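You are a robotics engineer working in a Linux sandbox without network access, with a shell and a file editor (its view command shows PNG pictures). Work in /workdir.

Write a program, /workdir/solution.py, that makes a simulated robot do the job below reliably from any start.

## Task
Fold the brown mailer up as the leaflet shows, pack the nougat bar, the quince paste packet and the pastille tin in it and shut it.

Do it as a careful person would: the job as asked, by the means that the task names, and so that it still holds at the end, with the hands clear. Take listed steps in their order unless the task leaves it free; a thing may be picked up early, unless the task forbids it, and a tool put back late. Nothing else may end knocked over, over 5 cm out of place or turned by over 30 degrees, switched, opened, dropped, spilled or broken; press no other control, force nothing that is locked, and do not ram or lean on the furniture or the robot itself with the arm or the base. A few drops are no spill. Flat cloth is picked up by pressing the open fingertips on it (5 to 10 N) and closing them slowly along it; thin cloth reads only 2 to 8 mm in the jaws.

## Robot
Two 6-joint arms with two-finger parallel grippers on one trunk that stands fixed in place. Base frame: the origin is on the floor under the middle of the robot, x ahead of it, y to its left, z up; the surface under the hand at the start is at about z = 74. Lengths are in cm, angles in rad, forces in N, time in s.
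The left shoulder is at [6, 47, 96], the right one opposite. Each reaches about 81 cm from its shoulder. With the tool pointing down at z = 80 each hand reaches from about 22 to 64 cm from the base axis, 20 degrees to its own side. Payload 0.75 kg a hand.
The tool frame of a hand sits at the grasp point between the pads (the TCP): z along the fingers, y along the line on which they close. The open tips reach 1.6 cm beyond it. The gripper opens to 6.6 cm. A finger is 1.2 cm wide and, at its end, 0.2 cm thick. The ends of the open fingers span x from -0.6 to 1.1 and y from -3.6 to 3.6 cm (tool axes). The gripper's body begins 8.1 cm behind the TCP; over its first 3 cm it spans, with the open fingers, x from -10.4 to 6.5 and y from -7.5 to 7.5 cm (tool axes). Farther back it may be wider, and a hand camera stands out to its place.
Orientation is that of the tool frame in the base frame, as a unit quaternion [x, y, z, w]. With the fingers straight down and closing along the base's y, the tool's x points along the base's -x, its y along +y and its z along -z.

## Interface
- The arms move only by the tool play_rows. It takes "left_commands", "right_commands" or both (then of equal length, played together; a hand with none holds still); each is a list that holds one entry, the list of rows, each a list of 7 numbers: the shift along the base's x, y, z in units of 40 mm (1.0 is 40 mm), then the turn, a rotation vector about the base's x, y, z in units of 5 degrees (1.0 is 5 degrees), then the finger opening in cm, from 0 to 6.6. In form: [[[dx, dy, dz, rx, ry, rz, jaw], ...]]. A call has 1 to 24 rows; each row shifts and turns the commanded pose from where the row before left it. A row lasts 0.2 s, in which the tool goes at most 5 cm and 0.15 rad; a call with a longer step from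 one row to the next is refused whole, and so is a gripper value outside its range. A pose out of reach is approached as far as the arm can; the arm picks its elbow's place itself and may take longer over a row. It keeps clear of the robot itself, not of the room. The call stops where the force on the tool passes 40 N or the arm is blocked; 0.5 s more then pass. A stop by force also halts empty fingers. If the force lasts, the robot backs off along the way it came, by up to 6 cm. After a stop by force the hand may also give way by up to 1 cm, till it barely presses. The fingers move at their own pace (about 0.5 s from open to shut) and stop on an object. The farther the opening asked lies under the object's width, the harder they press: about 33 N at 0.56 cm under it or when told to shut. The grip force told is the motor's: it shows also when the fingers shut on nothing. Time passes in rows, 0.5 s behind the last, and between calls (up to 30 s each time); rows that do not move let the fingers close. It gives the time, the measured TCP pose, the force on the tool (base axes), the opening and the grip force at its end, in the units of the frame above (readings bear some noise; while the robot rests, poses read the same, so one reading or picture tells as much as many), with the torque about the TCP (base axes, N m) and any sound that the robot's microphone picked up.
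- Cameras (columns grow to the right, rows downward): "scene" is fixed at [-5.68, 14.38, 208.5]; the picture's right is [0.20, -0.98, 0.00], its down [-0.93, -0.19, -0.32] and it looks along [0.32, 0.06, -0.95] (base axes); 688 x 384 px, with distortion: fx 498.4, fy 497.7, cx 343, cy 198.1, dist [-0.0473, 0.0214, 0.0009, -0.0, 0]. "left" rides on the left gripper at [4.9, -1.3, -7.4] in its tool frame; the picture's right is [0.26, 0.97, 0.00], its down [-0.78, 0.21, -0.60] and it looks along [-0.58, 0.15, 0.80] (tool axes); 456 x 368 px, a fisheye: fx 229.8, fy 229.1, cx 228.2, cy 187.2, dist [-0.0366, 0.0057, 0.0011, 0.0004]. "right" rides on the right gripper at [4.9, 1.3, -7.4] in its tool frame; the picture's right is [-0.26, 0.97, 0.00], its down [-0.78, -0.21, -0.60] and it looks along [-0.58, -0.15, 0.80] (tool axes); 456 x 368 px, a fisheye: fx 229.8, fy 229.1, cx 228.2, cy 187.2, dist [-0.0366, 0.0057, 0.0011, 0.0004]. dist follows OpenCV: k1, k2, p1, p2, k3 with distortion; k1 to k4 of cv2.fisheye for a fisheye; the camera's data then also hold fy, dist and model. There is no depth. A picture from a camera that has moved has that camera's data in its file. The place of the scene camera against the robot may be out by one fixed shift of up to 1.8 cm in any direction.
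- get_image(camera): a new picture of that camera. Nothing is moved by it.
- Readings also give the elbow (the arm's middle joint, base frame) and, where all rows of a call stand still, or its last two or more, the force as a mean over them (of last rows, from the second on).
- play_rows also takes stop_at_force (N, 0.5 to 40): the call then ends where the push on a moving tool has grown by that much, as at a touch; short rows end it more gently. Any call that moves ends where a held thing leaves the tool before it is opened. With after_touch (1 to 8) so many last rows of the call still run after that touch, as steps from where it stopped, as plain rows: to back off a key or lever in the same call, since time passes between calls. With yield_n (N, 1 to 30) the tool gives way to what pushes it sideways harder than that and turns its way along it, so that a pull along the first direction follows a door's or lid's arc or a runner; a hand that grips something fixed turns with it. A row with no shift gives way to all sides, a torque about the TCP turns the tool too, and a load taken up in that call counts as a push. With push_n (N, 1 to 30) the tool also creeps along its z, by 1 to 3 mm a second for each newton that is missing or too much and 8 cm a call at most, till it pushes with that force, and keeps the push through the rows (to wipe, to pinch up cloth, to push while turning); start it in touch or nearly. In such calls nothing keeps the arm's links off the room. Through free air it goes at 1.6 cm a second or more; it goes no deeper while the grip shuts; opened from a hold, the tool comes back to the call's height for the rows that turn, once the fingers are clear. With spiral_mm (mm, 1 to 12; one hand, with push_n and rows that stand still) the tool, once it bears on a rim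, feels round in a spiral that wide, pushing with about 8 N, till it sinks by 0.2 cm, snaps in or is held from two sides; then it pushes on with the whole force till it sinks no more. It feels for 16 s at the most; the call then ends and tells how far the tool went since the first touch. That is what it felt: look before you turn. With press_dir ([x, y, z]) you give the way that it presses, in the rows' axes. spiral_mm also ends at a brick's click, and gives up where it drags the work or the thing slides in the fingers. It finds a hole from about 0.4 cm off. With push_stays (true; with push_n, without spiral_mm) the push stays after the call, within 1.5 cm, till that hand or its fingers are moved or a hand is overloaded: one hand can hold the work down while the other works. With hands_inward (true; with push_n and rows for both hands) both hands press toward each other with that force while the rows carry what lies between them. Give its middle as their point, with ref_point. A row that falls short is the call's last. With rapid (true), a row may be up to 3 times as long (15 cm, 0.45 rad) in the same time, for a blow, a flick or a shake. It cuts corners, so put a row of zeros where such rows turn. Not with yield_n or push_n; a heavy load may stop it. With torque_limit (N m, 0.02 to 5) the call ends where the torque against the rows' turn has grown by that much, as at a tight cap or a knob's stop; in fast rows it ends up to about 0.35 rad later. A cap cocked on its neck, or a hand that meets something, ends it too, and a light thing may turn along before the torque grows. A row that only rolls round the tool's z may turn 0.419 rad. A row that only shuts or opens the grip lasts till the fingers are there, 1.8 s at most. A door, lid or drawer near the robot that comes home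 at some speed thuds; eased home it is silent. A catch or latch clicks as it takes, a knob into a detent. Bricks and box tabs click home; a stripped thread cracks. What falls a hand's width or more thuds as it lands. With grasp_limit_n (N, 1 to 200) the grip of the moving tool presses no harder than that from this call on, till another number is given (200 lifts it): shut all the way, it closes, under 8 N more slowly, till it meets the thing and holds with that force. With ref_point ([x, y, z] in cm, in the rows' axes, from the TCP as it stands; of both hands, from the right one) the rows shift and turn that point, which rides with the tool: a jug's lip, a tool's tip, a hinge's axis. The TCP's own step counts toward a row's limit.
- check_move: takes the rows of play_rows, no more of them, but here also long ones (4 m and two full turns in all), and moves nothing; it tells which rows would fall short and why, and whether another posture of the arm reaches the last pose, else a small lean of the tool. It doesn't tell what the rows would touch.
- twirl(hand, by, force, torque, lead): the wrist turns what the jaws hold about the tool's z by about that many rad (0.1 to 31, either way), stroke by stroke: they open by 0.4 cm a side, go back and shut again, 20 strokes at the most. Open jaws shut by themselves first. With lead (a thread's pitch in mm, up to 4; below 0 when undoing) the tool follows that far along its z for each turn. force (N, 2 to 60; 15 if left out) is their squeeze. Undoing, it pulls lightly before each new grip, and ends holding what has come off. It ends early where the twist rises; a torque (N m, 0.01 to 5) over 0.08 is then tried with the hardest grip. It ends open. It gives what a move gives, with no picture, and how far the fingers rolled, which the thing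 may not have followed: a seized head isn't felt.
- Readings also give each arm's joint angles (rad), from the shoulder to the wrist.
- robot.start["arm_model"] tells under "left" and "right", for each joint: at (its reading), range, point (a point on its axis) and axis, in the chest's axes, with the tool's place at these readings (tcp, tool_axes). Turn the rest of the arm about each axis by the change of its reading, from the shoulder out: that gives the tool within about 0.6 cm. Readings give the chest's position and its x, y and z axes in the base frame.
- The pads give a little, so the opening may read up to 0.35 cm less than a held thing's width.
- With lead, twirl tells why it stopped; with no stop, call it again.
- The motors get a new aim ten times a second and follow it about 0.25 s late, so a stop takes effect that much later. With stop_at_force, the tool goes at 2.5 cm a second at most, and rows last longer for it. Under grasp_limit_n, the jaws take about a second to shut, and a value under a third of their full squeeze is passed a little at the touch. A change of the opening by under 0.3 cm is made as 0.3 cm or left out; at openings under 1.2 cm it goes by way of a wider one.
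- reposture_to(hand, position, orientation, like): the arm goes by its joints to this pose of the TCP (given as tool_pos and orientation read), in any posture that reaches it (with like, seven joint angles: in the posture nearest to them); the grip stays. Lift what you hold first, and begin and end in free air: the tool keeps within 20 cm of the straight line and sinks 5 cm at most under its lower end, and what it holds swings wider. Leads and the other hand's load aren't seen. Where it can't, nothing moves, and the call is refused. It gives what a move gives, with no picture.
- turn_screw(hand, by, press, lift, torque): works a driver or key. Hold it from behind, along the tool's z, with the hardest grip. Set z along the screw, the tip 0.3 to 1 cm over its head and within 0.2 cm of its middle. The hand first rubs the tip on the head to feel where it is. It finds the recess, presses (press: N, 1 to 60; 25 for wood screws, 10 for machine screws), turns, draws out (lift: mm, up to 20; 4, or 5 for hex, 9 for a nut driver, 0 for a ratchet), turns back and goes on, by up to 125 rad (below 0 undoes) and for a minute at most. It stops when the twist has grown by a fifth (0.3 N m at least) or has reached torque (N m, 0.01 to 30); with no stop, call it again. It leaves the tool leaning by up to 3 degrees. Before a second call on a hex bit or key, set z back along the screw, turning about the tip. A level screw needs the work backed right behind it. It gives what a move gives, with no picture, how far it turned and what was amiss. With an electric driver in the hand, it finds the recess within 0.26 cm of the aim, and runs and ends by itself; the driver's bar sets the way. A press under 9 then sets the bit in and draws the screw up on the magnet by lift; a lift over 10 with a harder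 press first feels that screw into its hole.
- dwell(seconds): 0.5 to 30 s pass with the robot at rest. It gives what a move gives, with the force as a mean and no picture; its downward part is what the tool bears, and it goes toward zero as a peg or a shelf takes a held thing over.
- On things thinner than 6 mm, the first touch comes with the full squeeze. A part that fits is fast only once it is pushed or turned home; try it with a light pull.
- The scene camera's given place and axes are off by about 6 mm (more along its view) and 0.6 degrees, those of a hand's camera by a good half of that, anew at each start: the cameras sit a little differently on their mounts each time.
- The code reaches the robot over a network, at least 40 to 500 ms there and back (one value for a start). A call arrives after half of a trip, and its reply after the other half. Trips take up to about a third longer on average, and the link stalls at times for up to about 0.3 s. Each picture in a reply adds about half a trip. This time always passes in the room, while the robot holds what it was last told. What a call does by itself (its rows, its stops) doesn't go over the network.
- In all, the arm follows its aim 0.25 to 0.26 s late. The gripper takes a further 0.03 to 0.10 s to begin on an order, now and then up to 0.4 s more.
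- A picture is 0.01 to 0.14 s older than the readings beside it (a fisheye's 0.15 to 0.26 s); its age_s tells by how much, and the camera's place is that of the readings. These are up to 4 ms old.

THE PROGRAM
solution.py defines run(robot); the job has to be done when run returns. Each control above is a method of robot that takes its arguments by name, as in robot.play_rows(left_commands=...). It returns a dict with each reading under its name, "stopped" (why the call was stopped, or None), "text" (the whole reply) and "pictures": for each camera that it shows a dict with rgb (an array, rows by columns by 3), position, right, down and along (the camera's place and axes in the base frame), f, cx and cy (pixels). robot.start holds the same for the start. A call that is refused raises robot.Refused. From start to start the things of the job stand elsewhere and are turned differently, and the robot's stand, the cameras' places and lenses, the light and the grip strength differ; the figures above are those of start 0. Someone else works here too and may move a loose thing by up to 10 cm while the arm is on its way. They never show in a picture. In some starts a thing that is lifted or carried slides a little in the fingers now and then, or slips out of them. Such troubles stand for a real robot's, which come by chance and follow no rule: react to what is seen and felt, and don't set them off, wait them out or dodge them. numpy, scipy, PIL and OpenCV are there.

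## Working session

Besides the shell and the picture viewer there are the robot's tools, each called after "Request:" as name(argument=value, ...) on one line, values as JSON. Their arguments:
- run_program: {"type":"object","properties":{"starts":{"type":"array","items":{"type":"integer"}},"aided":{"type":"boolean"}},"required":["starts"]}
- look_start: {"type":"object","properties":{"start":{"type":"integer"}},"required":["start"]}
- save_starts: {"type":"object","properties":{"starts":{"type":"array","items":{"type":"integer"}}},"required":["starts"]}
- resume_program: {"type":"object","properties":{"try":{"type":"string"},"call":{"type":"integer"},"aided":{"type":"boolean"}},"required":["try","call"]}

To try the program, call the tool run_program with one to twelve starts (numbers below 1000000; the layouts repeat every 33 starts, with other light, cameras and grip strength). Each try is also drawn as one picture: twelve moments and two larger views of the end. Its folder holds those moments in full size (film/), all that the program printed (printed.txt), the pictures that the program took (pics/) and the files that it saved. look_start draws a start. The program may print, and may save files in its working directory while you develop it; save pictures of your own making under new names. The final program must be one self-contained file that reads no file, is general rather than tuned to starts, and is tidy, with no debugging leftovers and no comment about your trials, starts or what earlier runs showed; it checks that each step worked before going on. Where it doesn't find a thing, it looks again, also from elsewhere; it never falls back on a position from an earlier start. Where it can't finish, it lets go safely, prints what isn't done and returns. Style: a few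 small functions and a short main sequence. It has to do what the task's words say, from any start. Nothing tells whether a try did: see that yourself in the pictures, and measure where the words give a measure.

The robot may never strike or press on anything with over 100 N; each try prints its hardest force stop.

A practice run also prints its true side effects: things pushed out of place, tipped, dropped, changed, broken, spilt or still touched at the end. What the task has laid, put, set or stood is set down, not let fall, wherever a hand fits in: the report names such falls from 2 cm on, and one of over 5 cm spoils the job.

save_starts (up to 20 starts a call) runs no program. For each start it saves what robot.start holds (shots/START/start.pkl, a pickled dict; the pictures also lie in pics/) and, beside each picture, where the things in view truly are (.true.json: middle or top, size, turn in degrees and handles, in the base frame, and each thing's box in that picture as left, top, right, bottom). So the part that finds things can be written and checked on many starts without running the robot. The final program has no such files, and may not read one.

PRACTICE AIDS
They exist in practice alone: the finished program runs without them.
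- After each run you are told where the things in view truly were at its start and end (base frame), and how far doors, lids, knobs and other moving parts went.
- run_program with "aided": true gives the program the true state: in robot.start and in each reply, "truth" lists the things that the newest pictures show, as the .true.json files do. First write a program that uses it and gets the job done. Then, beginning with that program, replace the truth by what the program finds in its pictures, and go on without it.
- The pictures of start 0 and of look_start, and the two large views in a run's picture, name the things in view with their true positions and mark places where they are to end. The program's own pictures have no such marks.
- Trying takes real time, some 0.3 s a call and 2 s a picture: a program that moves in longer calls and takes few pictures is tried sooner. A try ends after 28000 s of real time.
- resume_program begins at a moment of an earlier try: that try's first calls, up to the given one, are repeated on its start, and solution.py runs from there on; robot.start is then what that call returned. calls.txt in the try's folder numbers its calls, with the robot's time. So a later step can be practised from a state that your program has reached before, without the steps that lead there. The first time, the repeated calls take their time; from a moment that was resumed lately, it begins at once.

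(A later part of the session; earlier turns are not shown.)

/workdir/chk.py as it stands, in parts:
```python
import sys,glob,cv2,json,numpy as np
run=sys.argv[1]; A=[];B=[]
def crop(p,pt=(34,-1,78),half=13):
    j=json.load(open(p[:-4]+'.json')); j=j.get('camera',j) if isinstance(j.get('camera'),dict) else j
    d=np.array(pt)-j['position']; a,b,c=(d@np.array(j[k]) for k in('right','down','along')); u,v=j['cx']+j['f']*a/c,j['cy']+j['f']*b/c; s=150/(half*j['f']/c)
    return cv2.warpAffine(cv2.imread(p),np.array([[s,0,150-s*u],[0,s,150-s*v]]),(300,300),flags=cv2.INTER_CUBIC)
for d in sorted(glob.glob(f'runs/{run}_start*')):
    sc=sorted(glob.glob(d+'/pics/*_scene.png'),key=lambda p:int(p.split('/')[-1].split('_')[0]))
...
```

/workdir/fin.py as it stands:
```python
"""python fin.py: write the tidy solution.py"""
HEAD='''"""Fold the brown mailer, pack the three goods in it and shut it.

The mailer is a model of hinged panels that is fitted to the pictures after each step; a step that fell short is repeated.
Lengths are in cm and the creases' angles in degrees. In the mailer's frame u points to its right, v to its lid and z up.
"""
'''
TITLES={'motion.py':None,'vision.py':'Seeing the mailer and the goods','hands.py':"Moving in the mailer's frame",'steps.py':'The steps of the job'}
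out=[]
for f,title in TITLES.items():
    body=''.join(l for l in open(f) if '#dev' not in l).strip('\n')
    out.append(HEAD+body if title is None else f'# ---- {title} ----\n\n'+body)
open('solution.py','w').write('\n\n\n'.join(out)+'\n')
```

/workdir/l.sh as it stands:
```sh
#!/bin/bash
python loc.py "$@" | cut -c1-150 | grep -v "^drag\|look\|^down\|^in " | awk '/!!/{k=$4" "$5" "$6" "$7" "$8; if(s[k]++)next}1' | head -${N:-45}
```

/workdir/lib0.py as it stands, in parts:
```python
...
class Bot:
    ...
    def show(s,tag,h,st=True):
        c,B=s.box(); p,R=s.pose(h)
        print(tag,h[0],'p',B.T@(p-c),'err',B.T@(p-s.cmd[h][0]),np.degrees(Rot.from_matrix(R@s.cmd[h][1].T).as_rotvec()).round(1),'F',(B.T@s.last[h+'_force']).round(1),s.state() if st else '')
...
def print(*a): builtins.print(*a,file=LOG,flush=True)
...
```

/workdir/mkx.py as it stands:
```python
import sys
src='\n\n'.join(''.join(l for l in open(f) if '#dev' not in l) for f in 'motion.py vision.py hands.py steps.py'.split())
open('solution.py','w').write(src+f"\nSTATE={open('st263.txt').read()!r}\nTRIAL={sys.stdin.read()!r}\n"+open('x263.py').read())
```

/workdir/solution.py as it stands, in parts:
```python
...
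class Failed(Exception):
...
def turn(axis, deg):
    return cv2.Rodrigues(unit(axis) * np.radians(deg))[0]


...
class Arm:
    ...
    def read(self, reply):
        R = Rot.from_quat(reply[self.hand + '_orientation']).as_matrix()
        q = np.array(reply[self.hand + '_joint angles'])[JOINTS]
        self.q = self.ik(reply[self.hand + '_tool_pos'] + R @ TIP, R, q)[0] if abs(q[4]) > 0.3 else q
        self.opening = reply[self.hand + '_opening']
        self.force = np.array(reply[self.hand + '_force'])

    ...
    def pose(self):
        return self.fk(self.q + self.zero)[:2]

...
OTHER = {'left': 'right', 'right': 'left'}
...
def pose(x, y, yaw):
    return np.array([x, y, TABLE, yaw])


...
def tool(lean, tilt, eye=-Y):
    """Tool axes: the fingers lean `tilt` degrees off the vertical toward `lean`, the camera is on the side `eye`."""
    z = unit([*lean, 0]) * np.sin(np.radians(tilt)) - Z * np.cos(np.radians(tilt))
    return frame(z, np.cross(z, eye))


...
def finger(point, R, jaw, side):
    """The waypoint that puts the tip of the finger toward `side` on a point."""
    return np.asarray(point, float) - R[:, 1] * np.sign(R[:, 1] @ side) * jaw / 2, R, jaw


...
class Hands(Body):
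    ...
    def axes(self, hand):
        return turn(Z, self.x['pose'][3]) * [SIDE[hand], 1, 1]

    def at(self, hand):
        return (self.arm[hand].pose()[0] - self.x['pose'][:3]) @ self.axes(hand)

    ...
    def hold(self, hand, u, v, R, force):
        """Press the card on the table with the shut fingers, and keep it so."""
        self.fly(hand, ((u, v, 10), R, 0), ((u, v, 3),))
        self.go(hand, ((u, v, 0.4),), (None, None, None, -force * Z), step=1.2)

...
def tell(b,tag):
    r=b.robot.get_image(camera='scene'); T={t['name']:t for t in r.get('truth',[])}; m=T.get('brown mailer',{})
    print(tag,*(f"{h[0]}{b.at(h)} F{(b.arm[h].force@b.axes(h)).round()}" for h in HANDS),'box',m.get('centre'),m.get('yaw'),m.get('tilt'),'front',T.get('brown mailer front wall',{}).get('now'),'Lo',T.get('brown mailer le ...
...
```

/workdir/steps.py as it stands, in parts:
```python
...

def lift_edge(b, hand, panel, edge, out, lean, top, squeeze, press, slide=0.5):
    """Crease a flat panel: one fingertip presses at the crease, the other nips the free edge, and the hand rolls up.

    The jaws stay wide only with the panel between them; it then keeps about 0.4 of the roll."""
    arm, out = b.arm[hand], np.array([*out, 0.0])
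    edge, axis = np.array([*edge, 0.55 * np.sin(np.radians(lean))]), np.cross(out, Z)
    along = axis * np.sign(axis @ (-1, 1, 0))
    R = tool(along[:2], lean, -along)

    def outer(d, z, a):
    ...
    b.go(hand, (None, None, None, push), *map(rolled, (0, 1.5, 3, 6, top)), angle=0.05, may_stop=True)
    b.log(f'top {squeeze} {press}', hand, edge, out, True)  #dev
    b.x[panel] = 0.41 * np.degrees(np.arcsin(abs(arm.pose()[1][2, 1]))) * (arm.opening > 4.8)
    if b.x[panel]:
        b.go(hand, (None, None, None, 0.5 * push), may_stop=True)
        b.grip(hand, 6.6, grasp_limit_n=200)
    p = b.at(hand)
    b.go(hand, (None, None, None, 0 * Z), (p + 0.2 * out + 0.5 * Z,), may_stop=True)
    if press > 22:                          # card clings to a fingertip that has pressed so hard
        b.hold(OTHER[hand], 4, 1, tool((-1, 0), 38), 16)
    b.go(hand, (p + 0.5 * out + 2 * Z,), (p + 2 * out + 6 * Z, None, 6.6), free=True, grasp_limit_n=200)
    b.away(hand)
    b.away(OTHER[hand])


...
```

Request:
resume_program(try="047_start263", call=139, aided=true)

```text
start 263: the program ran to its end; ended at 229 s after 22 calls; force stops 0; side effects: treat box is still touched; picture: runs/051_start263/film.png
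truly, at the start (base frame, cm): brown mailer middle [30.3, 16.0, 74.1], turned -88.0 degrees; nougat bar middle [40.1, 52.9, 74.8], turned 121.0 degrees; brown mailer inside top [30.7, 16.0, 74.3], turned -88.0 degrees; quince paste packet middle [39.1, -16.5, 74.8], turned -90.0 degrees; pastille tin middle [45.9, 36.6, 74.8], turned 72.0 degrees; brown mailer right outer wall middle [30.7, 3.4, 74.1], turned to -0.0 degrees (shut 90.0, open 0.0); brown mailer right wall top middle [30.8, -0.2, 74.1], turned to 0.0 degrees (shut 90.0, open 0.0); brown mailer right inner wall middle [30.9, -3.7, 74.1], turned to 0.0 degrees (shut 90.0, open 0.0); brown mailer right front ear middle [21.9, 4.3, 74.1], turned to -0.0 degrees (shut 90.0, open 0.0); brown mailer right back ear middle [39.4, 4.8, 74.1], turned to 0.0 degrees (shut 90.0, open 0.0); brown mailer front wall middle [21.5, 15.8, 74.1], turned to 0.0 degrees (shut 90.0, open 0.0); brown mailer back wall middle [39.2, 16.3, 74.1], turned to -0.0 degrees (shut 90.0, open 0.0); brown mailer right lid wing middle [48.3, 6.0, 74.1], turned to 0.0 degrees (shut 90.0, open 0.0); brown mailer lid middle [48.0, 16.6, 74.1], turned to -0.0 degrees (shut 90.0, open 0.0); brown mailer left inner wall middle [29.7, 35.7, 74.1], turned to 0.0 degrees (shut 90.0, open 0.0); brown mailer left wall top middle [29.8, 32.2, 74.1], turned to 0.0 degrees (shut 90.0, open 0.0)
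truly, at the end (base frame, cm): brown mailer middle [37.4, 1.6, 74.1], turned -91.0 degrees; nougat bar middle [40.1, 52.9, 74.8], turned 121.0 degrees; brown mailer inside top [37.8, 1.6, 74.3], turned -91.0 degrees; quince paste packet middle [47.5, -22.4, 74.8], turned -180.0 degrees; pastille tin middle [45.9, 36.6, 74.8], turned 72.0 degrees; brown mailer right front ear middle [28.5, -9.7, 75.0], turned to 0.0 degrees (shut 90.0, open 0.0); brown mailer left outer wall middle [37.7, 14.2, 74.2], turned to 0.7 degrees (shut 90.0, open 0.0); brown mailer front wall middle [28.7, 1.8, 75.1], turned to 16.7 degrees (shut 90.0, open 0.0); brown mailer back wall middle [46.4, 1.4, 74.1], turned to -0.0 degrees (shut 90.0, open 0.0); brown mailer left back ear middle [46.5, 12.9, 74.2], turned to 1.3 degrees (shut 90.0, open 0.0); brown mailer left wall top middle [37.8, 17.8, 74.2], turned to 0.2 degrees (shut 90.0, open 0.0); brown mailer left front ear middle [29.1, 13.3, 75.1], turned to 1.3 degrees (shut 90.0, open 0.0); brown mailer right outer wall middle [37.1, -11.0, 74.2], turned to 0.1 degrees (shut 90.0, open 0.0); brown mailer right wall top middle [37.1, -14.6, 74.2], turned to -0.7 degrees (shut 90.0, open 0.0); brown mailer left inner wall middle [37.9, 21.1, 75.3], turned to 18.9 degrees (shut 90.0, open 0.0); brown mailer right inner wall middle [37.0, -17.9, 75.2], turned to 18.9 degrees (shut 90.0, open 0.0)
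truly, parts that move: brown mailer right outer wall turns from 90 (shut) to 0 (open) degrees: -0 at the start, -2.4 to 0.1 on the way, 0.1 at the end; brown mailer right wall top turns from 90 (shut) to 0 (open) degrees: 0 at the start, -0.7 to 0 on the way, -0.7 at the end; brown mailer right inner wall turns from 90 (shut) to 0 (open) degrees: 0 at the start, 0 to 18.9 on the way, 18.9 at the end; brown mailer right front ear turns from 90 (shut) to 0 (open) degrees: -0 at the start, -0 to -0 on the way, 0 at the end; brown mailer right back ear turns from 90 (shut) to 0 (open) degrees: 0 at the start, 0 to 0 on the way, 0 at the end; brown mailer front wall turns from 90 (shut) to 0 (open) degrees: 0 at the start, 0 to 16.7 on the way, 16.7 at the end; brown mailer back wall turns from 90 (shut) to 0 (open) degrees: -0 at the start, -0.1 to 1.2 on the way, -0 at the end; brown mailer right lid wing turns from 90 (shut) to 0 (open) degrees: 0 at the start, 0 to 0 on the way, 0 at the end
start l[18.2 -0.2 15.6] F[-1.  2. -2.] r[ 6.4 -7.6  3. ] F[-8.  8. -6.] box [37.7, 1.7, 74.2] -93.0 1 front 16.7 Lo 0.1
[ 6.4 -5.2  0.4]
held l[4.2 1.3 0.5] F[-8. 11. 18.] r[ 6.5 -7.7  3. ] F[-9.  8. -8.] box [37.6, 1.6, 74.2] -93.0 1 front 16.7 Lo 0.6
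lean15 l[4.1 1.2 0.5] F[-9.  9. 17.] r[ 5.9 -7.6  2.9] F[  9. -11.  -1.] box [37.6, 1.5, 74.3] -92.0 1 front 16.7 Lo 1.0
 up l[3.8 1.1 1.1] F[-4.  2. 27.] r[ 6.2 -7.8  4.7] F[-18.  13. -21.] box [37.5, 1.3, 75.4] -92.0 8 front 16.7 Lo 7.7
lean45 l[4.2 1.1 0.4] F[-5.  3. 20.] r[ 7.2 -7.7  2.9] F[-6.  5. -3.] box [37.5, 1.6, 74.2] -92.0 0 front 16.7 Lo 0.8
 up l[4.  1.1 1. ] F[-1. -1. 28.] r[ 7.3 -7.6  4.8] F[-16.  16. -23.] box [37.5, 1.5, 75.3] -91.0 7 front 16.7 Lo 7.1
roll20 l[4.2 1.  0.4] F[-5.  4. 19.] r[ 6.5 -8.4  2. ] F[-8.  8. -6.] box [37.4, 1.6, 74.1] -91.0 0 front 16.7 Lo 0.7
 up l[4.2 1.  0.4] F[-5.  3. 19.] r[ 6.7 -8.5  5.3] F[-3.  3. -7.] box [37.4, 1.6, 74.1] -91.0 0 front 16.7 Lo 0.7
FREE roll20
```

```bash
cd /workdir; python - <<'E'
s=open('steps.py').read()
a='''def lift_edge(b, hand, panel, edge, out, lean, top, squeeze, press, slide=0.5):
'''
new='''def roll_free(b, hand, panel, out, R):
    """A fingertip that has pressed hard may be caught in the crease: roll it back till it lifts without the card."""
    arm, other = b.arm[hand], OTHER[hand]
    b.hold(other, 4, 1, tool((-1, 0), 38), 16)
    level, y = b.at(other)[2], arm.pose()[1][:, 1] @ b.axes(hand)
    tip = b.at(hand) - y * np.sign(y @ out) * arm.opening / 2 - 0.3 * Z
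    for a in ROLLS:
        p, S, _ = finger(tip, turn(np.cross(out, Z), a) @ R, arm.opening, -out)
        b.go(hand, (p, S), angle=0.06, may_stop=True)
        b.go(hand, (p + 4 * Z,), may_stop=True)
        b.x[panel] = min(b.x[panel], a)
        b.show(f'freed {a} {b.at(other)[2] - level:.2f}', hand, peek=True)  #dev
        if b.at(other)[2] < level + 0.3:
            return
        b.go(hand, (p,), may_stop=True)
    raise Failed('the card clings to the finger')


'''
assert a in s
s=s.replace(a,new+a)
a='''    if press > 22:                          # card clings to a fingertip that has pressed so hard
        b.hold(OTHER[hand], 4, 1, tool((-1, 0), 38), 16)
    b.go(hand, (p + 0.5 * out + 2 * Z,), (p + 2 * out + 6 * Z, None, 6.6), free=True, grasp_limit_n=200)
'''
new='''    if press > 22:
        roll_free(b, hand, panel, out, R)
    else:
        b.go(hand, (p + 0.5 * out + 2 * Z,))
    b.go(hand, (p + 2 * out + 6 * Z, None, 6.6), free=True, grasp_limit_n=200)
'''
assert a in s
s=s.replace(a,new)
open('steps.py','w').write(s)
E
python mkx.py <<'E'
out=-Y; axis=np.cross(out,Z); along=axis*np.sign(axis@(-1,1,0)); R=tool(along[:2],30,-along); b.x['front']=17
go=b.go
def logged(h,*a,**k):
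    go(h,*a,**k); tell(b,'go '+h)
b.go=logged
roll_free.__globals__['ROLLS']=(35,30,25,20,12,0)
roll_free(b,hand,'front',out,R); print('free',b.x['front'])
E
python -m py_compile solution.py
```

```text
(no output)
```

Request:
resume_program(try="047_start263", call=139, aided=true)

```text
start 263: the program ran to its end; ended at 230 s after 27 calls; force stops 0; side effects: treat box is still touched; picture: runs/052_start263/film.png
truly, at the start (base frame, cm): brown mailer middle [30.3, 16.0, 74.1], turned -88.0 degrees; nougat bar middle [40.1, 52.9, 74.8], turned 121.0 degrees; brown mailer inside top [30.7, 16.0, 74.3], turned -88.0 degrees; quince paste packet middle [39.1, -16.5, 74.8], turned -90.0 degrees; pastille tin middle [45.9, 36.6, 74.8], turned 72.0 degrees; brown mailer right outer wall middle [30.7, 3.4, 74.1], turned to -0.0 degrees (shut 90.0, open 0.0); brown mailer right wall top middle [30.8, -0.2, 74.1], turned to 0.0 degrees (shut 90.0, open 0.0); brown mailer right inner wall middle [30.9, -3.7, 74.1], turned to 0.0 degrees (shut 90.0, open 0.0); brown mailer right front ear middle [21.9, 4.3, 74.1], turned to -0.0 degrees (shut 90.0, open 0.0); brown mailer right back ear middle [39.4, 4.8, 74.1], turned to 0.0 degrees (shut 90.0, open 0.0); brown mailer front wall middle [21.5, 15.8, 74.1], turned to 0.0 degrees (shut 90.0, open 0.0); brown mailer back wall middle [39.2, 16.3, 74.1], turned to -0.0 degrees (shut 90.0, open 0.0); brown mailer right lid wing middle [48.3, 6.0, 74.1], turned to 0.0 degrees (shut 90.0, open 0.0); brown mailer lid middle [48.0, 16.6, 74.1], turned to -0.0 degrees (shut 90.0, open 0.0); brown mailer left inner wall middle [29.7, 35.7, 74.1], turned to 0.0 degrees (shut 90.0, open 0.0);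 brown mailer left wall top middle [29.8, 32.2, 74.1], turned to 0.0 degrees (shut 90.0, open 0.0)
truly, at the end (base frame, cm): brown mailer middle [37.4, 1.5, 74.1], turned -91.0 degrees; nougat bar middle [40.1, 52.9, 74.8], turned 121.0 degrees; brown mailer inside top [37.8, 1.5, 74.3], turned -91.0 degrees; quince paste packet middle [47.5, -22.4, 74.8], turned -180.0 degrees; pastille tin middle [45.9, 36.6, 74.8], turned 72.0 degrees; brown mailer left outer wall middle [37.7, 14.1, 74.2], turned to 0.8 degrees (shut 90.0, open 0.0); brown mailer right front ear middle [28.5, -9.8, 74.9], turned to 0.0 degrees (shut 90.0, open 0.0); brown mailer back wall middle [46.3, 1.3, 74.1], turned to 0.0 degrees (shut 90.0, open 0.0); brown mailer front wall middle [28.6, 1.7, 75.0], turned to 14.5 degrees (shut 90.0, open 0.0); brown mailer left back ear middle [46.4, 12.8, 74.2], turned to 1.4 degrees (shut 90.0, open 0.0); brown mailer left wall top middle [37.8, 17.7, 74.2], turned to 0.2 degrees (shut 90.0, open 0.0); brown mailer left front ear middle [29.0, 13.2, 75.0], turned to 1.3 degrees (shut 90.0, open 0.0); brown mailer right outer wall middle [37.1, -11.1, 74.2], turned to 0.1 degrees (shut 90.0, open 0.0); brown mailer right wall top middle [37.0, -14.7, 74.2], turned to -0.7 degrees (shut 90.0, open 0.0); brown mailer left inner wall middle [37.9, 21.0, 75.3], turned to 18.9 degrees (shut 90.0, open 0.0); brown mailer right inner wall middle [36.9, -18.1, 75.2], turned to 18.9 degrees (shut 90.0, open 0.0)
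truly, parts that move: brown mailer right outer wall turns from 90 (shut) to 0 (open) degrees: -0 at the start, -0 to 0.1 on the way, 0.1 at the end; brown mailer right wall top turns from 90 (shut) to 0 (open) degrees: 0 at the start, -0.7 to 0 on the way, -0.7 at the end; brown mailer right inner wall turns from 90 (shut) to 0 (open) degrees: 0 at the start, 0 to 18.9 on the way, 18.9 at the end; brown mailer right front ear turns from 90 (shut) to 0 (open) degrees: -0 at the start, -0 to -0 on the way, 0 at the end; brown mailer right back ear turns from 90 (shut) to 0 (open) degrees: 0 at the start, 0 to 0 on the way, 0 at the end; brown mailer front wall turns from 90 (shut) to 0 (open) degrees: 0 at the start, 0 to 16.7 on the way, 14.5 at the end; brown mailer back wall turns from 90 (shut) to 0 (open) degrees: -0 at the start, -0.1 to 1.7 on the way, 0 at the end; brown mailer right lid wing turns from 90 (shut) to 0 (open) degrees: 0 at the start, 0 to 0 on the way, 0 at the end
start l[18.2 -0.2 15.6] F[-1.  2. -2.] r[ 6.4 -7.6  3. ] F[-8.  8. -6.] box [37.7, 1.7, 74.2] -93.0 1 front 16.7 Lo 0.1
go left l[4.3 1.2 0.5] F[-6.  8. 19.] r[ 6.5 -7.7  3. ] F[-9.  8. -8.] box [37.6, 1.6, 74.2] -93.0 1 front 16.7 Lo 0.6
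go right l[4.2 1.2 0.4] F[-8.  7. 17.] r[ 6.5 -8.1  2.5] F[-16.  13. -12.] box [37.6, 1.6, 74.1] -93.0 0 front 16.7 Lo 0.5
go right l[3.7 1.1 1.3] F[-4.  0. 29.] r[ 6.9 -8.2  5.1] F[-17.  11. -23.] box [37.4, 1.1, 75.7] -93.0 10 front 14.7 Lo 9.8
go right l[4.1 1.  0.5] F[-6.  5. 16.] r[ 6.8 -8.2  2.7] F[ 9. -9.  1.] box [37.4, 1.4, 74.2] -92.0 1 front 14.5 Lo 0.8
go right l[4.1 1.  0.4] F[-7.  4. 18.] r[ 6.7 -8.3  2.3] F[-10.  10. -10.] box [37.5, 1.5, 74.1] -92.0 0 front 14.5 Lo 0.8
go right l[3.9 1.1 1.2] F[-1. -2. 30.] r[ 6.9 -8.2  4.7] F[-16.  15. -22.] box [37.5, 1.2, 75.6] -92.0 9 front 14.5 Lo 9.1
go right l[4.1 1.  0.5] F[-7.  5. 16.] r[ 6.8 -8.3  2.5] F[ 6. -7.  0.] box [37.5, 1.4, 74.3] -92.0 1 front 14.5 Lo 0.9
go right l[4.2 1.  0.5] F[-8.  5. 18.] r[ 6.8 -8.4  2. ] F[-14.  11. -10.] box [37.5, 1.5, 74.1] -92.0 0 front 14.5 Lo 0.8
go right l[3.8 1.  1.2] F[-2. -2. 30.] r[ 7.  -8.4  4.6] F[-17.  12. -22.] box [37.4, 1.2, 75.7] -92.0 10 front 14.5 Lo 9.7
go right l[4.1 0.9 0.6] F[-7.  3. 16.] r[ 6.8 -8.5  2.3] F[ 8. -7. -0.] box [37.4, 1.4, 74.3] -92.0 1 front 14.5 Lo 1.0
go right l[4.2 0.9 0.4] F[-7.  4. 19.] r[ 6.9 -8.4  2.1] F[-8.  8. -7.] box [37.4, 1.5, 74.1] -91.0 0 front 14.5 Lo 0.8
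go right l[4.2 0.9 0.4] F[-6.  4. 18.] r[ 7.  -8.7  5.7] F[-3.  1. -6.] box [37.4, 1.5, 74.1] -91.0 0 front 14.5 Lo 0.8
free 17
```

```bash
cd /workdir; python - <<'E'
s=open('steps.py').read()
s=s.replace("    for a in ROLLS:\n","    for a in (20, 12, 0):\n")
a='''        roll_free(b, hand, panel, out, R)
    else:
        b.go(hand, (p + 0.5 * out + 2 * Z,))
    b.go(hand, (p + 2 * out + 6 * Z, None, 6.6), free=True, grasp_limit_n=200)
'''
assert a in s
s=s.replace(a,'''        roll_free(b, hand, panel, out, R)
        p = b.at(hand)
    b.go(hand, (p + 0.5 * out + 2 * Z,), (p + 2 * out + 6 * Z, None, 6.6), free=True, grasp_limit_n=200)
''')
open('steps.py','w').write(s)
E
python fin.py; python -m py_compile solution.py; diff old/c20/solution.py solution.py
python - <<'E'
import re,glob,cv2,json,numpy as np
exec(open('chk.py').read().split('for d in sorted')[0].replace('run=sys.argv[1]; ',''))
rows=[]
for s in (231,240):
    sc=sorted(glob.glob(f'runs/047_start{s}/pics/*_scene.png'),key=lambda p:int(p.split('/')[-1].split('_')[0]))[-12:-5]
    L=[]
    for p in sc:
        a=cv2.resize(np.uint8(255*(crop(p)/255)**.6),(200,200)); cv2.putText(a,f"{s} {p.split('/')[-1][:3]}",(4,14),0,.5,(0,255,255),1); L.append(a)
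    rows+=[np.hstack(L)]
cv2.imwrite('chk_c.png',np.vstack(rows))
E
N=60 timeout 560 ./l.sh 26 - ck=t to=front 2>&1 | tail -32
```

```text
1015a1016,1032
> def roll_free(b, hand, panel, out, R):
>     """A fingertip that has pressed hard may be caught in the crease: roll it back till it lifts without the card."""
>     arm, other = b.arm[hand], OTHER[hand]
>     b.hold(other, 4, 1, tool((-1, 0), 38), 16)
>     level, y = b.at(other)[2], arm.pose()[1][:, 1] @ b.axes(hand)
>     tip = b.at(hand) - y * np.sign(y @ out) * arm.opening / 2 - 0.3 * Z
>     for a in (20, 12, 0):
>         p, S, _ = finger(tip, turn(np.cross(out, Z), a) @ R, arm.opening, -out)
>         b.go(hand, (p, S), angle=0.06, may_stop=True)
>         b.go(hand, (p + 4 * Z,), may_stop=True)
>         b.x[panel] = min(b.x[panel], a)
>         if b.at(other)[2] < level + 0.3:
>             return
>         b.go(hand, (p,), may_stop=True)
>     raise Failed('the card clings to the finger')
> 
> 
1047,1048c1064,1066
<     if press > 22:                          # card clings to a fingertip that has pressed so hard
<         b.hold(OTHER[hand], 4, 1, tool((-1, 0), 38), 16)
---
>     if press > 22:
>         roll_free(b, hand, panel, out, R)
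>         p = b.at(hand)
out r  
== sides 63 88
-- crease the left flap 0 88
   shut jaw 6.24 out 0.01 z -0.06 F [14. -7. 17.]  
   top 5 20 jaw 6.14 out -2.02 z 4.58 F [ 17. -10.  19.]  Li=45
out l  Li=22
-- crease a wing 0 110
   shut jaw 6.25 out -0.00 z -0.06 F [17. -8. 17.]  
  TIGHT right 1 out 8.3
   top 4 18 jaw 5.87 out -1.57 z 3.64 F [ 26. -10.  16.]  Rw=41
out r  Rw=19
-- crease the right flap 0 133
  drag 1.08 [array([14.,  0.]), array([14., -0.])] [ 31.46  -0.98  74.   -97.19]
   shut jaw 6.24 out -0.01 z -0.05 F [16. -7. 17.]  
   top 5 20 jaw 6.14 out -2.02 z 4.58 F [ 23. -11.  19.]  Ri=44
out r  Ri=22
== front 116 168
-- fold the front wall 0 168
-- crease the front wall 0 168
   shut jaw 6.23 out -0.03 z -0.06 F [ 11. -12.  18.] box[-0.4 -0.1 -0.3] 
   top 12 26 jaw 5.71 out -2.01 z 4.35 F [ 14. -16.  22.] box[-0.4 -0.1 -0.4] F=42
freed 20 -0.00 r box[-0.4 -0.1 -0.4] F=20 Li=19
out r  
  drag 1.08 [array([14.,  0.]), array([14., -0.])] [ 39.56   1.6   74.   -93.77]
front 95 r  F=93
   !! call 148: near left rail / right d405 2
front max r e [ 0.  -0.6  0.4] F [ 11. -17.  21.]  F=148 Rfe=-10 Lfe=-10
out r  F=88 Rfe=-3 Lfe=-3
== back 155 254
DONE {'F': 88.20873981365526, 'B': -5.291044371851403e-05, 'lid': -3.2961325695689626e-06, 'tuck': 1.0164629568168791e-05, 'Ro': -4.8744501315488544e-
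time 254.3
real 51 calls 154 hardest 33
```

View /workdir/chk_c.png

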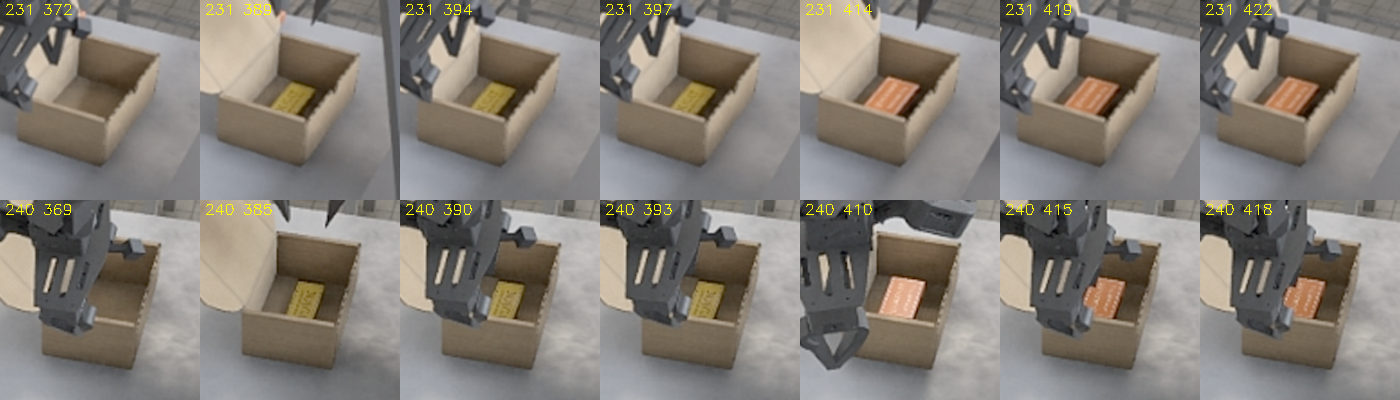

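```bash
cd /workdir; python fin.py; python -m py_compile solution.py; grep -c 'STATE\|TRIAL\|truth\|#dev' solution.py; mkdir -p old/c20b; cp motion.py vision.py hands.py steps.py solution.py old/c20b/
```

```text
0
```

Request:
run_program(starts=[263,264,265,266,268,275,280,282,285,290,294,296], aided=false)

```text
start 263: the program ran to its end; ended at 924 s after 485 calls; force stops 0; side effects: none; picture: runs/053_start263/film.png
truly, at the start (base frame, cm): brown mailer middle [30.3, 16.0, 74.1], turned -88.0 degrees; nougat bar middle [40.1, 52.9, 74.8], turned 121.0 degrees; brown mailer inside top [30.7, 16.0, 74.3], turned -88.0 degrees; quince paste packet middle [39.1, -16.5, 74.8], turned -90.0 degrees; pastille tin middle [45.9, 36.6, 74.8], turned 72.0 degrees; brown mailer right outer wall middle [30.7, 3.4, 74.1], turned to -0.0 degrees (shut 90.0, open 0.0); brown mailer right wall top middle [30.8, -0.2, 74.1], turned to 0.0 degrees (shut 90.0, open 0.0); brown mailer right inner wall middle [30.9, -3.7, 74.1], turned to 0.0 degrees (shut 90.0, open 0.0); brown mailer right front ear middle [21.9, 4.3, 74.1], turned to -0.0 degrees (shut 90.0, open 0.0); brown mailer right back ear middle [39.4, 4.8, 74.1], turned to 0.0 degrees (shut 90.0, open 0.0); brown mailer front wall middle [21.5, 15.8, 74.1], turned to 0.0 degrees (shut 90.0, open 0.0); brown mailer back wall middle [39.2, 16.3, 74.1], turned to -0.0 degrees (shut 90.0, open 0.0); brown mailer right lid wing middle [48.3, 6.0, 74.1], turned to 0.0 degrees (shut 90.0, open 0.0); brown mailer lid middle [48.0, 16.6, 74.1], turned to -0.0 degrees (shut 90.0, open 0.0); brown mailer left inner wall middle [29.7, 35.7, 74.1], turned to 0.0 degrees (shut 90.0, open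 0.0); brown mailer left wall top middle [29.8, 32.2, 74.1], turned to 0.0 degrees (shut 90.0, open 0.0)
truly, at the end (base frame, cm): brown mailer right wall top middle [33.0, -10.3, 80.6], turned to 93.3 degrees (shut 90.0, open 0.0); brown mailer left wall top middle [34.6, 7.6, 80.6], turned to 93.0 degrees (shut 90.0, open 0.0); brown mailer right outer wall middle [32.9, -10.7, 77.4], turned to 89.6 degrees (shut 90.0, open 0.0); brown mailer left outer wall middle [34.6, 7.9, 77.4], turned to 89.6 degrees (shut 90.0, open 0.0); brown mailer right inner wall middle [33.0, -10.0, 77.4], turned to 86.0 degrees (shut 90.0, open 0.0); brown mailer right lid wing middle [33.2, -9.0, 78.1], turned to 103.2 degrees (shut 90.0, open 0.0); brown mailer left inner wall middle [34.5, 7.2, 77.4], turned to 86.4 degrees (shut 90.0, open 0.0); brown mailer left lid wing middle [34.6, 6.2, 78.1], turned to 103.1 degrees (shut 90.0, open 0.0); brown mailer lid middle [33.8, -1.4, 80.4], turned to 91.2 degrees (shut 90.0, open 0.0); brown mailer front wall middle [28.1, -0.9, 77.4], turned to 89.2 degrees (shut 90.0, open 0.0); brown mailer tuck flap middle [28.4, -0.9, 77.3], turned to 88.4 degrees (shut 90.0, open 0.0); brown mailer back wall middle [39.3, -1.9, 77.4], turned to 91.2 degrees (shut 90.0, open 0.0); leaflet middle [66.9, 46.0, 87.3], turned -93.0 degrees
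truly, parts that move: brown mailer right outer wall turns from 90 (shut) to 0 (open) degrees: -0 at the start, -0.1 to 92.4 on the way, 89.6 at the end; brown mailer right wall top turns from 90 (shut) to 0 (open) degrees: 0 at the start, 0 to 98 on the way, 93.3 at the end; brown mailer right inner wall turns from 90 (shut) to 0 (open) degrees: 0 at the start, 0 to 110.1 on the way, 86 at the end; brown mailer right front ear turns from 90 (shut) to 0 (open) degrees: -0 at the start, -40.9 to 172 on the way, 89.5 at the end; brown mailer right back ear turns from 90 (shut) to 0 (open) degrees: 0 at the start, -2.9 to 172 on the way, 89.5 at the end; brown mailer front wall turns from 90 (shut) to 0 (open) degrees: 0 at the start, 0 to 150.1 on the way, 89.2 at the end; brown mailer back wall turns from 90 (shut) to 0 (open) degrees: -0 at the start, -0 to 136.1 on the way, 91.2 at the end; brown mailer right lid wing turns from 90 (shut) to 0 (open) degrees: 0 at the start, -0.4 to 172 on the way, 103.2 at the end
The mailer is folded, packed and shut.

start 264: the program ran to its end; ended at 890 s after 448 calls; force stops 0; side effects: none; picture: runs/053_start264/film.png
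truly, at the start (base frame, cm): brown mailer middle [30.6, 9.8, 74.1], turned -79.0 degrees; nougat bar middle [44.0, 35.9, 74.8], turned -155.0 degrees; brown mailer inside top [31.0, 9.8, 74.3], turned -79.0 degrees; quince paste packet middle [44.6, -9.4, 74.8], turned -15.0 degrees; pastille tin middle [41.0, 47.5, 74.8], turned -3.0 degrees; brown mailer right outer wall middle [33.0, -2.6, 74.1], turned to -0.0 degrees (shut 90.0, open 0.0); brown mailer right front ear middle [24.2, -3.2, 74.1], turned to -0.0 degrees (shut 90.0, open 0.0); brown mailer right wall top middle [33.7, -6.1, 74.1], turned to 0.0 degrees (shut 90.0, open 0.0); brown mailer right inner wall middle [34.3, -9.6, 74.1], turned to 0.0 degrees (shut 90.0, open 0.0); brown mailer front wall middle [21.9, 8.1, 74.1], turned to 0.0 degrees (shut 90.0, open 0.0); brown mailer right back ear middle [41.4, 0.1, 74.1], turned to 0.0 degrees (shut 90.0, open 0.0); brown mailer back wall middle [39.4, 11.4, 74.1], turned to -0.0 degrees (shut 90.0, open 0.0); brown mailer right lid wing middle [50.0, 2.7, 74.1], turned to 0.0 degrees (shut 90.0, open 0.0); brown mailer left front ear middle [19.9, 19.4, 74.1], turned to -0.0 degrees (shut 90.0, open 0.0); brown mailer left outer wall middle [28.3, 22.1, 74.1], turned to -0.0 degrees (shut 90.0, open 0.0); brown mailer lid middle [48.0, 13.1, 74.1], turned to -0.0 degrees (shut 90.0, open 0.0)
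truly, at the end (base frame, cm): brown mailer right wall top middle [34.3, -10.5, 80.6], turned to 93.2 degrees (shut 90.0, open 0.0); brown mailer left wall top middle [35.8, 7.4, 80.6], turned to 92.9 degrees (shut 90.0, open 0.0); brown mailer right outer wall middle [34.2, -10.9, 77.4], turned to 89.6 degrees (shut 90.0, open 0.0); brown mailer right inner wall middle [34.3, -10.2, 77.4], turned to 86.2 degrees (shut 90.0, open 0.0); brown mailer right lid wing middle [34.5, -9.2, 78.1], turned to 103.3 degrees (shut 90.0, open 0.0); brown mailer left outer wall middle [35.9, 7.8, 77.4], turned to 89.6 degrees (shut 90.0, open 0.0); brown mailer left inner wall middle [35.8, 7.0, 77.4], turned to 86.4 degrees (shut 90.0, open 0.0); brown mailer left lid wing middle [35.8, 6.1, 78.1], turned to 103.1 degrees (shut 90.0, open 0.0); brown mailer lid middle [35.1, -1.6, 80.4], turned to 91.2 degrees (shut 90.0, open 0.0); brown mailer back wall middle [40.6, -2.0, 77.4], turned to 91.2 degrees (shut 90.0, open 0.0); brown mailer front wall middle [29.4, -1.1, 77.4], turned to 89.2 degrees (shut 90.0, open 0.0); brown mailer tuck flap middle [29.7, -1.1, 77.3], turned to 88.4 degrees (shut 90.0, open 0.0); leaflet middle [67.9, 45.5, 87.3], turned -89.0 degrees
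truly, parts that move: brown mailer right outer wall turns from 90 (shut) to 0 (open) degrees: -0 at the start, -0 to 93.2 on the way, 89.6 at the end; brown mailer right front ear turns from 90 (shut) to 0 (open) degrees: -0 at the start, -37.8 to 167.5 on the way, 89.5 at the end; brown mailer right wall top turns from 90 (shut) to 0 (open) degrees: 0 at the start, -0.3 to 98.1 on the way, 93.2 at the end; brown mailer right inner wall turns from 90 (shut) to 0 (open) degrees: 0 at the start, 0 to 108.2 on the way, 86.2 at the end; brown mailer front wall turns from 90 (shut) to 0 (open) degrees: 0 at the start, 0 to 149.3 on the way, 89.2 at the end; brown mailer right back ear turns from 90 (shut) to 0 (open) degrees: 0 at the start, -3.5 to 163.7 on the way, 89.5 at the end; brown mailer back wall turns from 90 (shut) to 0 (open) degrees: -0 at the start, -0 to 136.5 on the way, 91.2 at the end; brown mailer right lid wing turns from 90 (shut) to 0 (open) degrees: 0 at the start, -2.4 to 172 on the way, 103.3 at the end
The mailer is folded, packed and shut.

start 265: the program ran to its end; ended at 1260 s after 587 calls; force stops 1, the hardest at 40 N; side effects: none; picture: runs/053_start265/film.png
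truly, at the start (base frame, cm): brown mailer middle [29.4, -6.2, 74.1], turned -148.0 degrees; nougat bar middle [44.1, 13.2, 74.8], turned -145.0 degrees; brown mailer inside top [29.6, -6.6, 74.3], turned -148.0 degrees; quince paste packet middle [31.8, -39.4, 74.8], turned -62.0 degrees; pastille tin middle [55.1, -9.8, 74.8], turned -98.0 degrees; brown mailer tuck flap middle [43.3, -28.2, 74.1], turned to -0.0 degrees (shut 90.0, open 0.0); brown mailer lid middle [38.8, -21.2, 74.1], turned to -0.0 degrees (shut 90.0, open 0.0); brown mailer right lid wing middle [29.9, -26.8, 74.1], turned to 0.0 degrees (shut 90.0, open 0.0); brown mailer left front ear middle [34.4, 7.3, 74.1], turned to -0.0 degrees (shut 90.0, open 0.0); brown mailer left lid wing middle [47.8, -15.5, 74.1], turned to 0.0 degrees (shut 90.0, open 0.0); brown mailer back wall middle [34.2, -13.8, 74.1], turned to -0.0 degrees (shut 90.0, open 0.0); brown mailer right back ear middle [24.4, -19.8, 74.1], turned to 0.0 degrees (shut 90.0, open 0.0); brown mailer left outer wall middle [40.0, 0.5, 74.1], turned to -0.0 degrees (shut 90.0, open 0.0); brown mailer left wall top middle [43.1, 2.4, 74.1], turned to 0.0 degrees (shut 90.0, open 0.0); brown mailer left inner wall middle [46.0, 4.3, 74.1], turned to 0.0 degrees (shut 90.0, open 0.0); brown mailer front wall middle [24.6, 1.3, 74.1], turned to 0.0 degrees (shut 90.0, open 0.0)
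truly, at the end (base frame, cm): brown mailer right wall top middle [34.0, -10.3, 80.6], turned to 93.1 degrees (shut 90.0, open 0.0); brown mailer left wall top middle [35.3, 7.7, 80.6], turned to 92.9 degrees (shut 90.0, open 0.0); brown mailer right outer wall middle [34.0, -10.6, 77.4], turned to 89.6 degrees (shut 90.0, open 0.0); brown mailer right inner wall middle [34.1, -9.9, 77.4], turned to 86.2 degrees (shut 90.0, open 0.0); brown mailer left outer wall middle [35.3, 8.0, 77.4], turned to 89.6 degrees (shut 90.0, open 0.0); brown mailer right lid wing middle [34.2, -8.9, 78.1], turned to 103.3 degrees (shut 90.0, open 0.0); brown mailer left inner wall middle [35.3, 7.3, 77.4], turned to 86.4 degrees (shut 90.0, open 0.0); brown mailer left lid wing middle [35.3, 6.3, 78.1], turned to 103.1 degrees (shut 90.0, open 0.0); brown mailer lid middle [34.7, -1.3, 80.4], turned to 91.2 degrees (shut 90.0, open 0.0); brown mailer tuck flap middle [29.3, -0.9, 77.3], turned to 88.4 degrees (shut 90.0, open 0.0); brown mailer front wall middle [29.0, -0.9, 77.4], turned to 89.2 degrees (shut 90.0, open 0.0); brown mailer back wall middle [40.3, -1.7, 77.4], turned to 91.2 degrees (shut 90.0, open 0.0)
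truly, parts that move: brown mailer tuck flap turns from 90 (shut) to 0 (open) degrees: -0 at the start, -0 to 114.7 on the way, 88.4 at the end; brown mailer lid turns from 90 (shut) to 0 (open) degrees: -0 at the start, -80 to 91.3 on the way, 91.2 at the end; brown mailer right lid wing turns from 90 (shut) to 0 (open) degrees: 0 at the start, 0 to 172 on the way, 103.3 at the end; brown mailer left front ear turns from 90 (shut) to 0 (open) degrees: -0 at the start, -33.1 to 159.1 on the way, 89.5 at the end; brown mailer left lid wing turns from 90 (shut) to 0 (open) degrees: 0 at the start, -3.4 to 172 on the way, 103.1 at the end; brown mailer back wall turns from 90 (shut) to 0 (open) degrees: -0 at the start, -0 to 134.1 on the way, 91.2 at the end; brown mailer right back ear turns from 90 (shut) to 0 (open) degrees: 0 at the start, -0.1 to 172 on the way, 89.5 at the end; brown mailer left outer wall turns from 90 (shut) to 0 (open) degrees: -0 at the start, -0.1 to 90.4 on the way, 89.6 at the end
crease the right flap: not far enough
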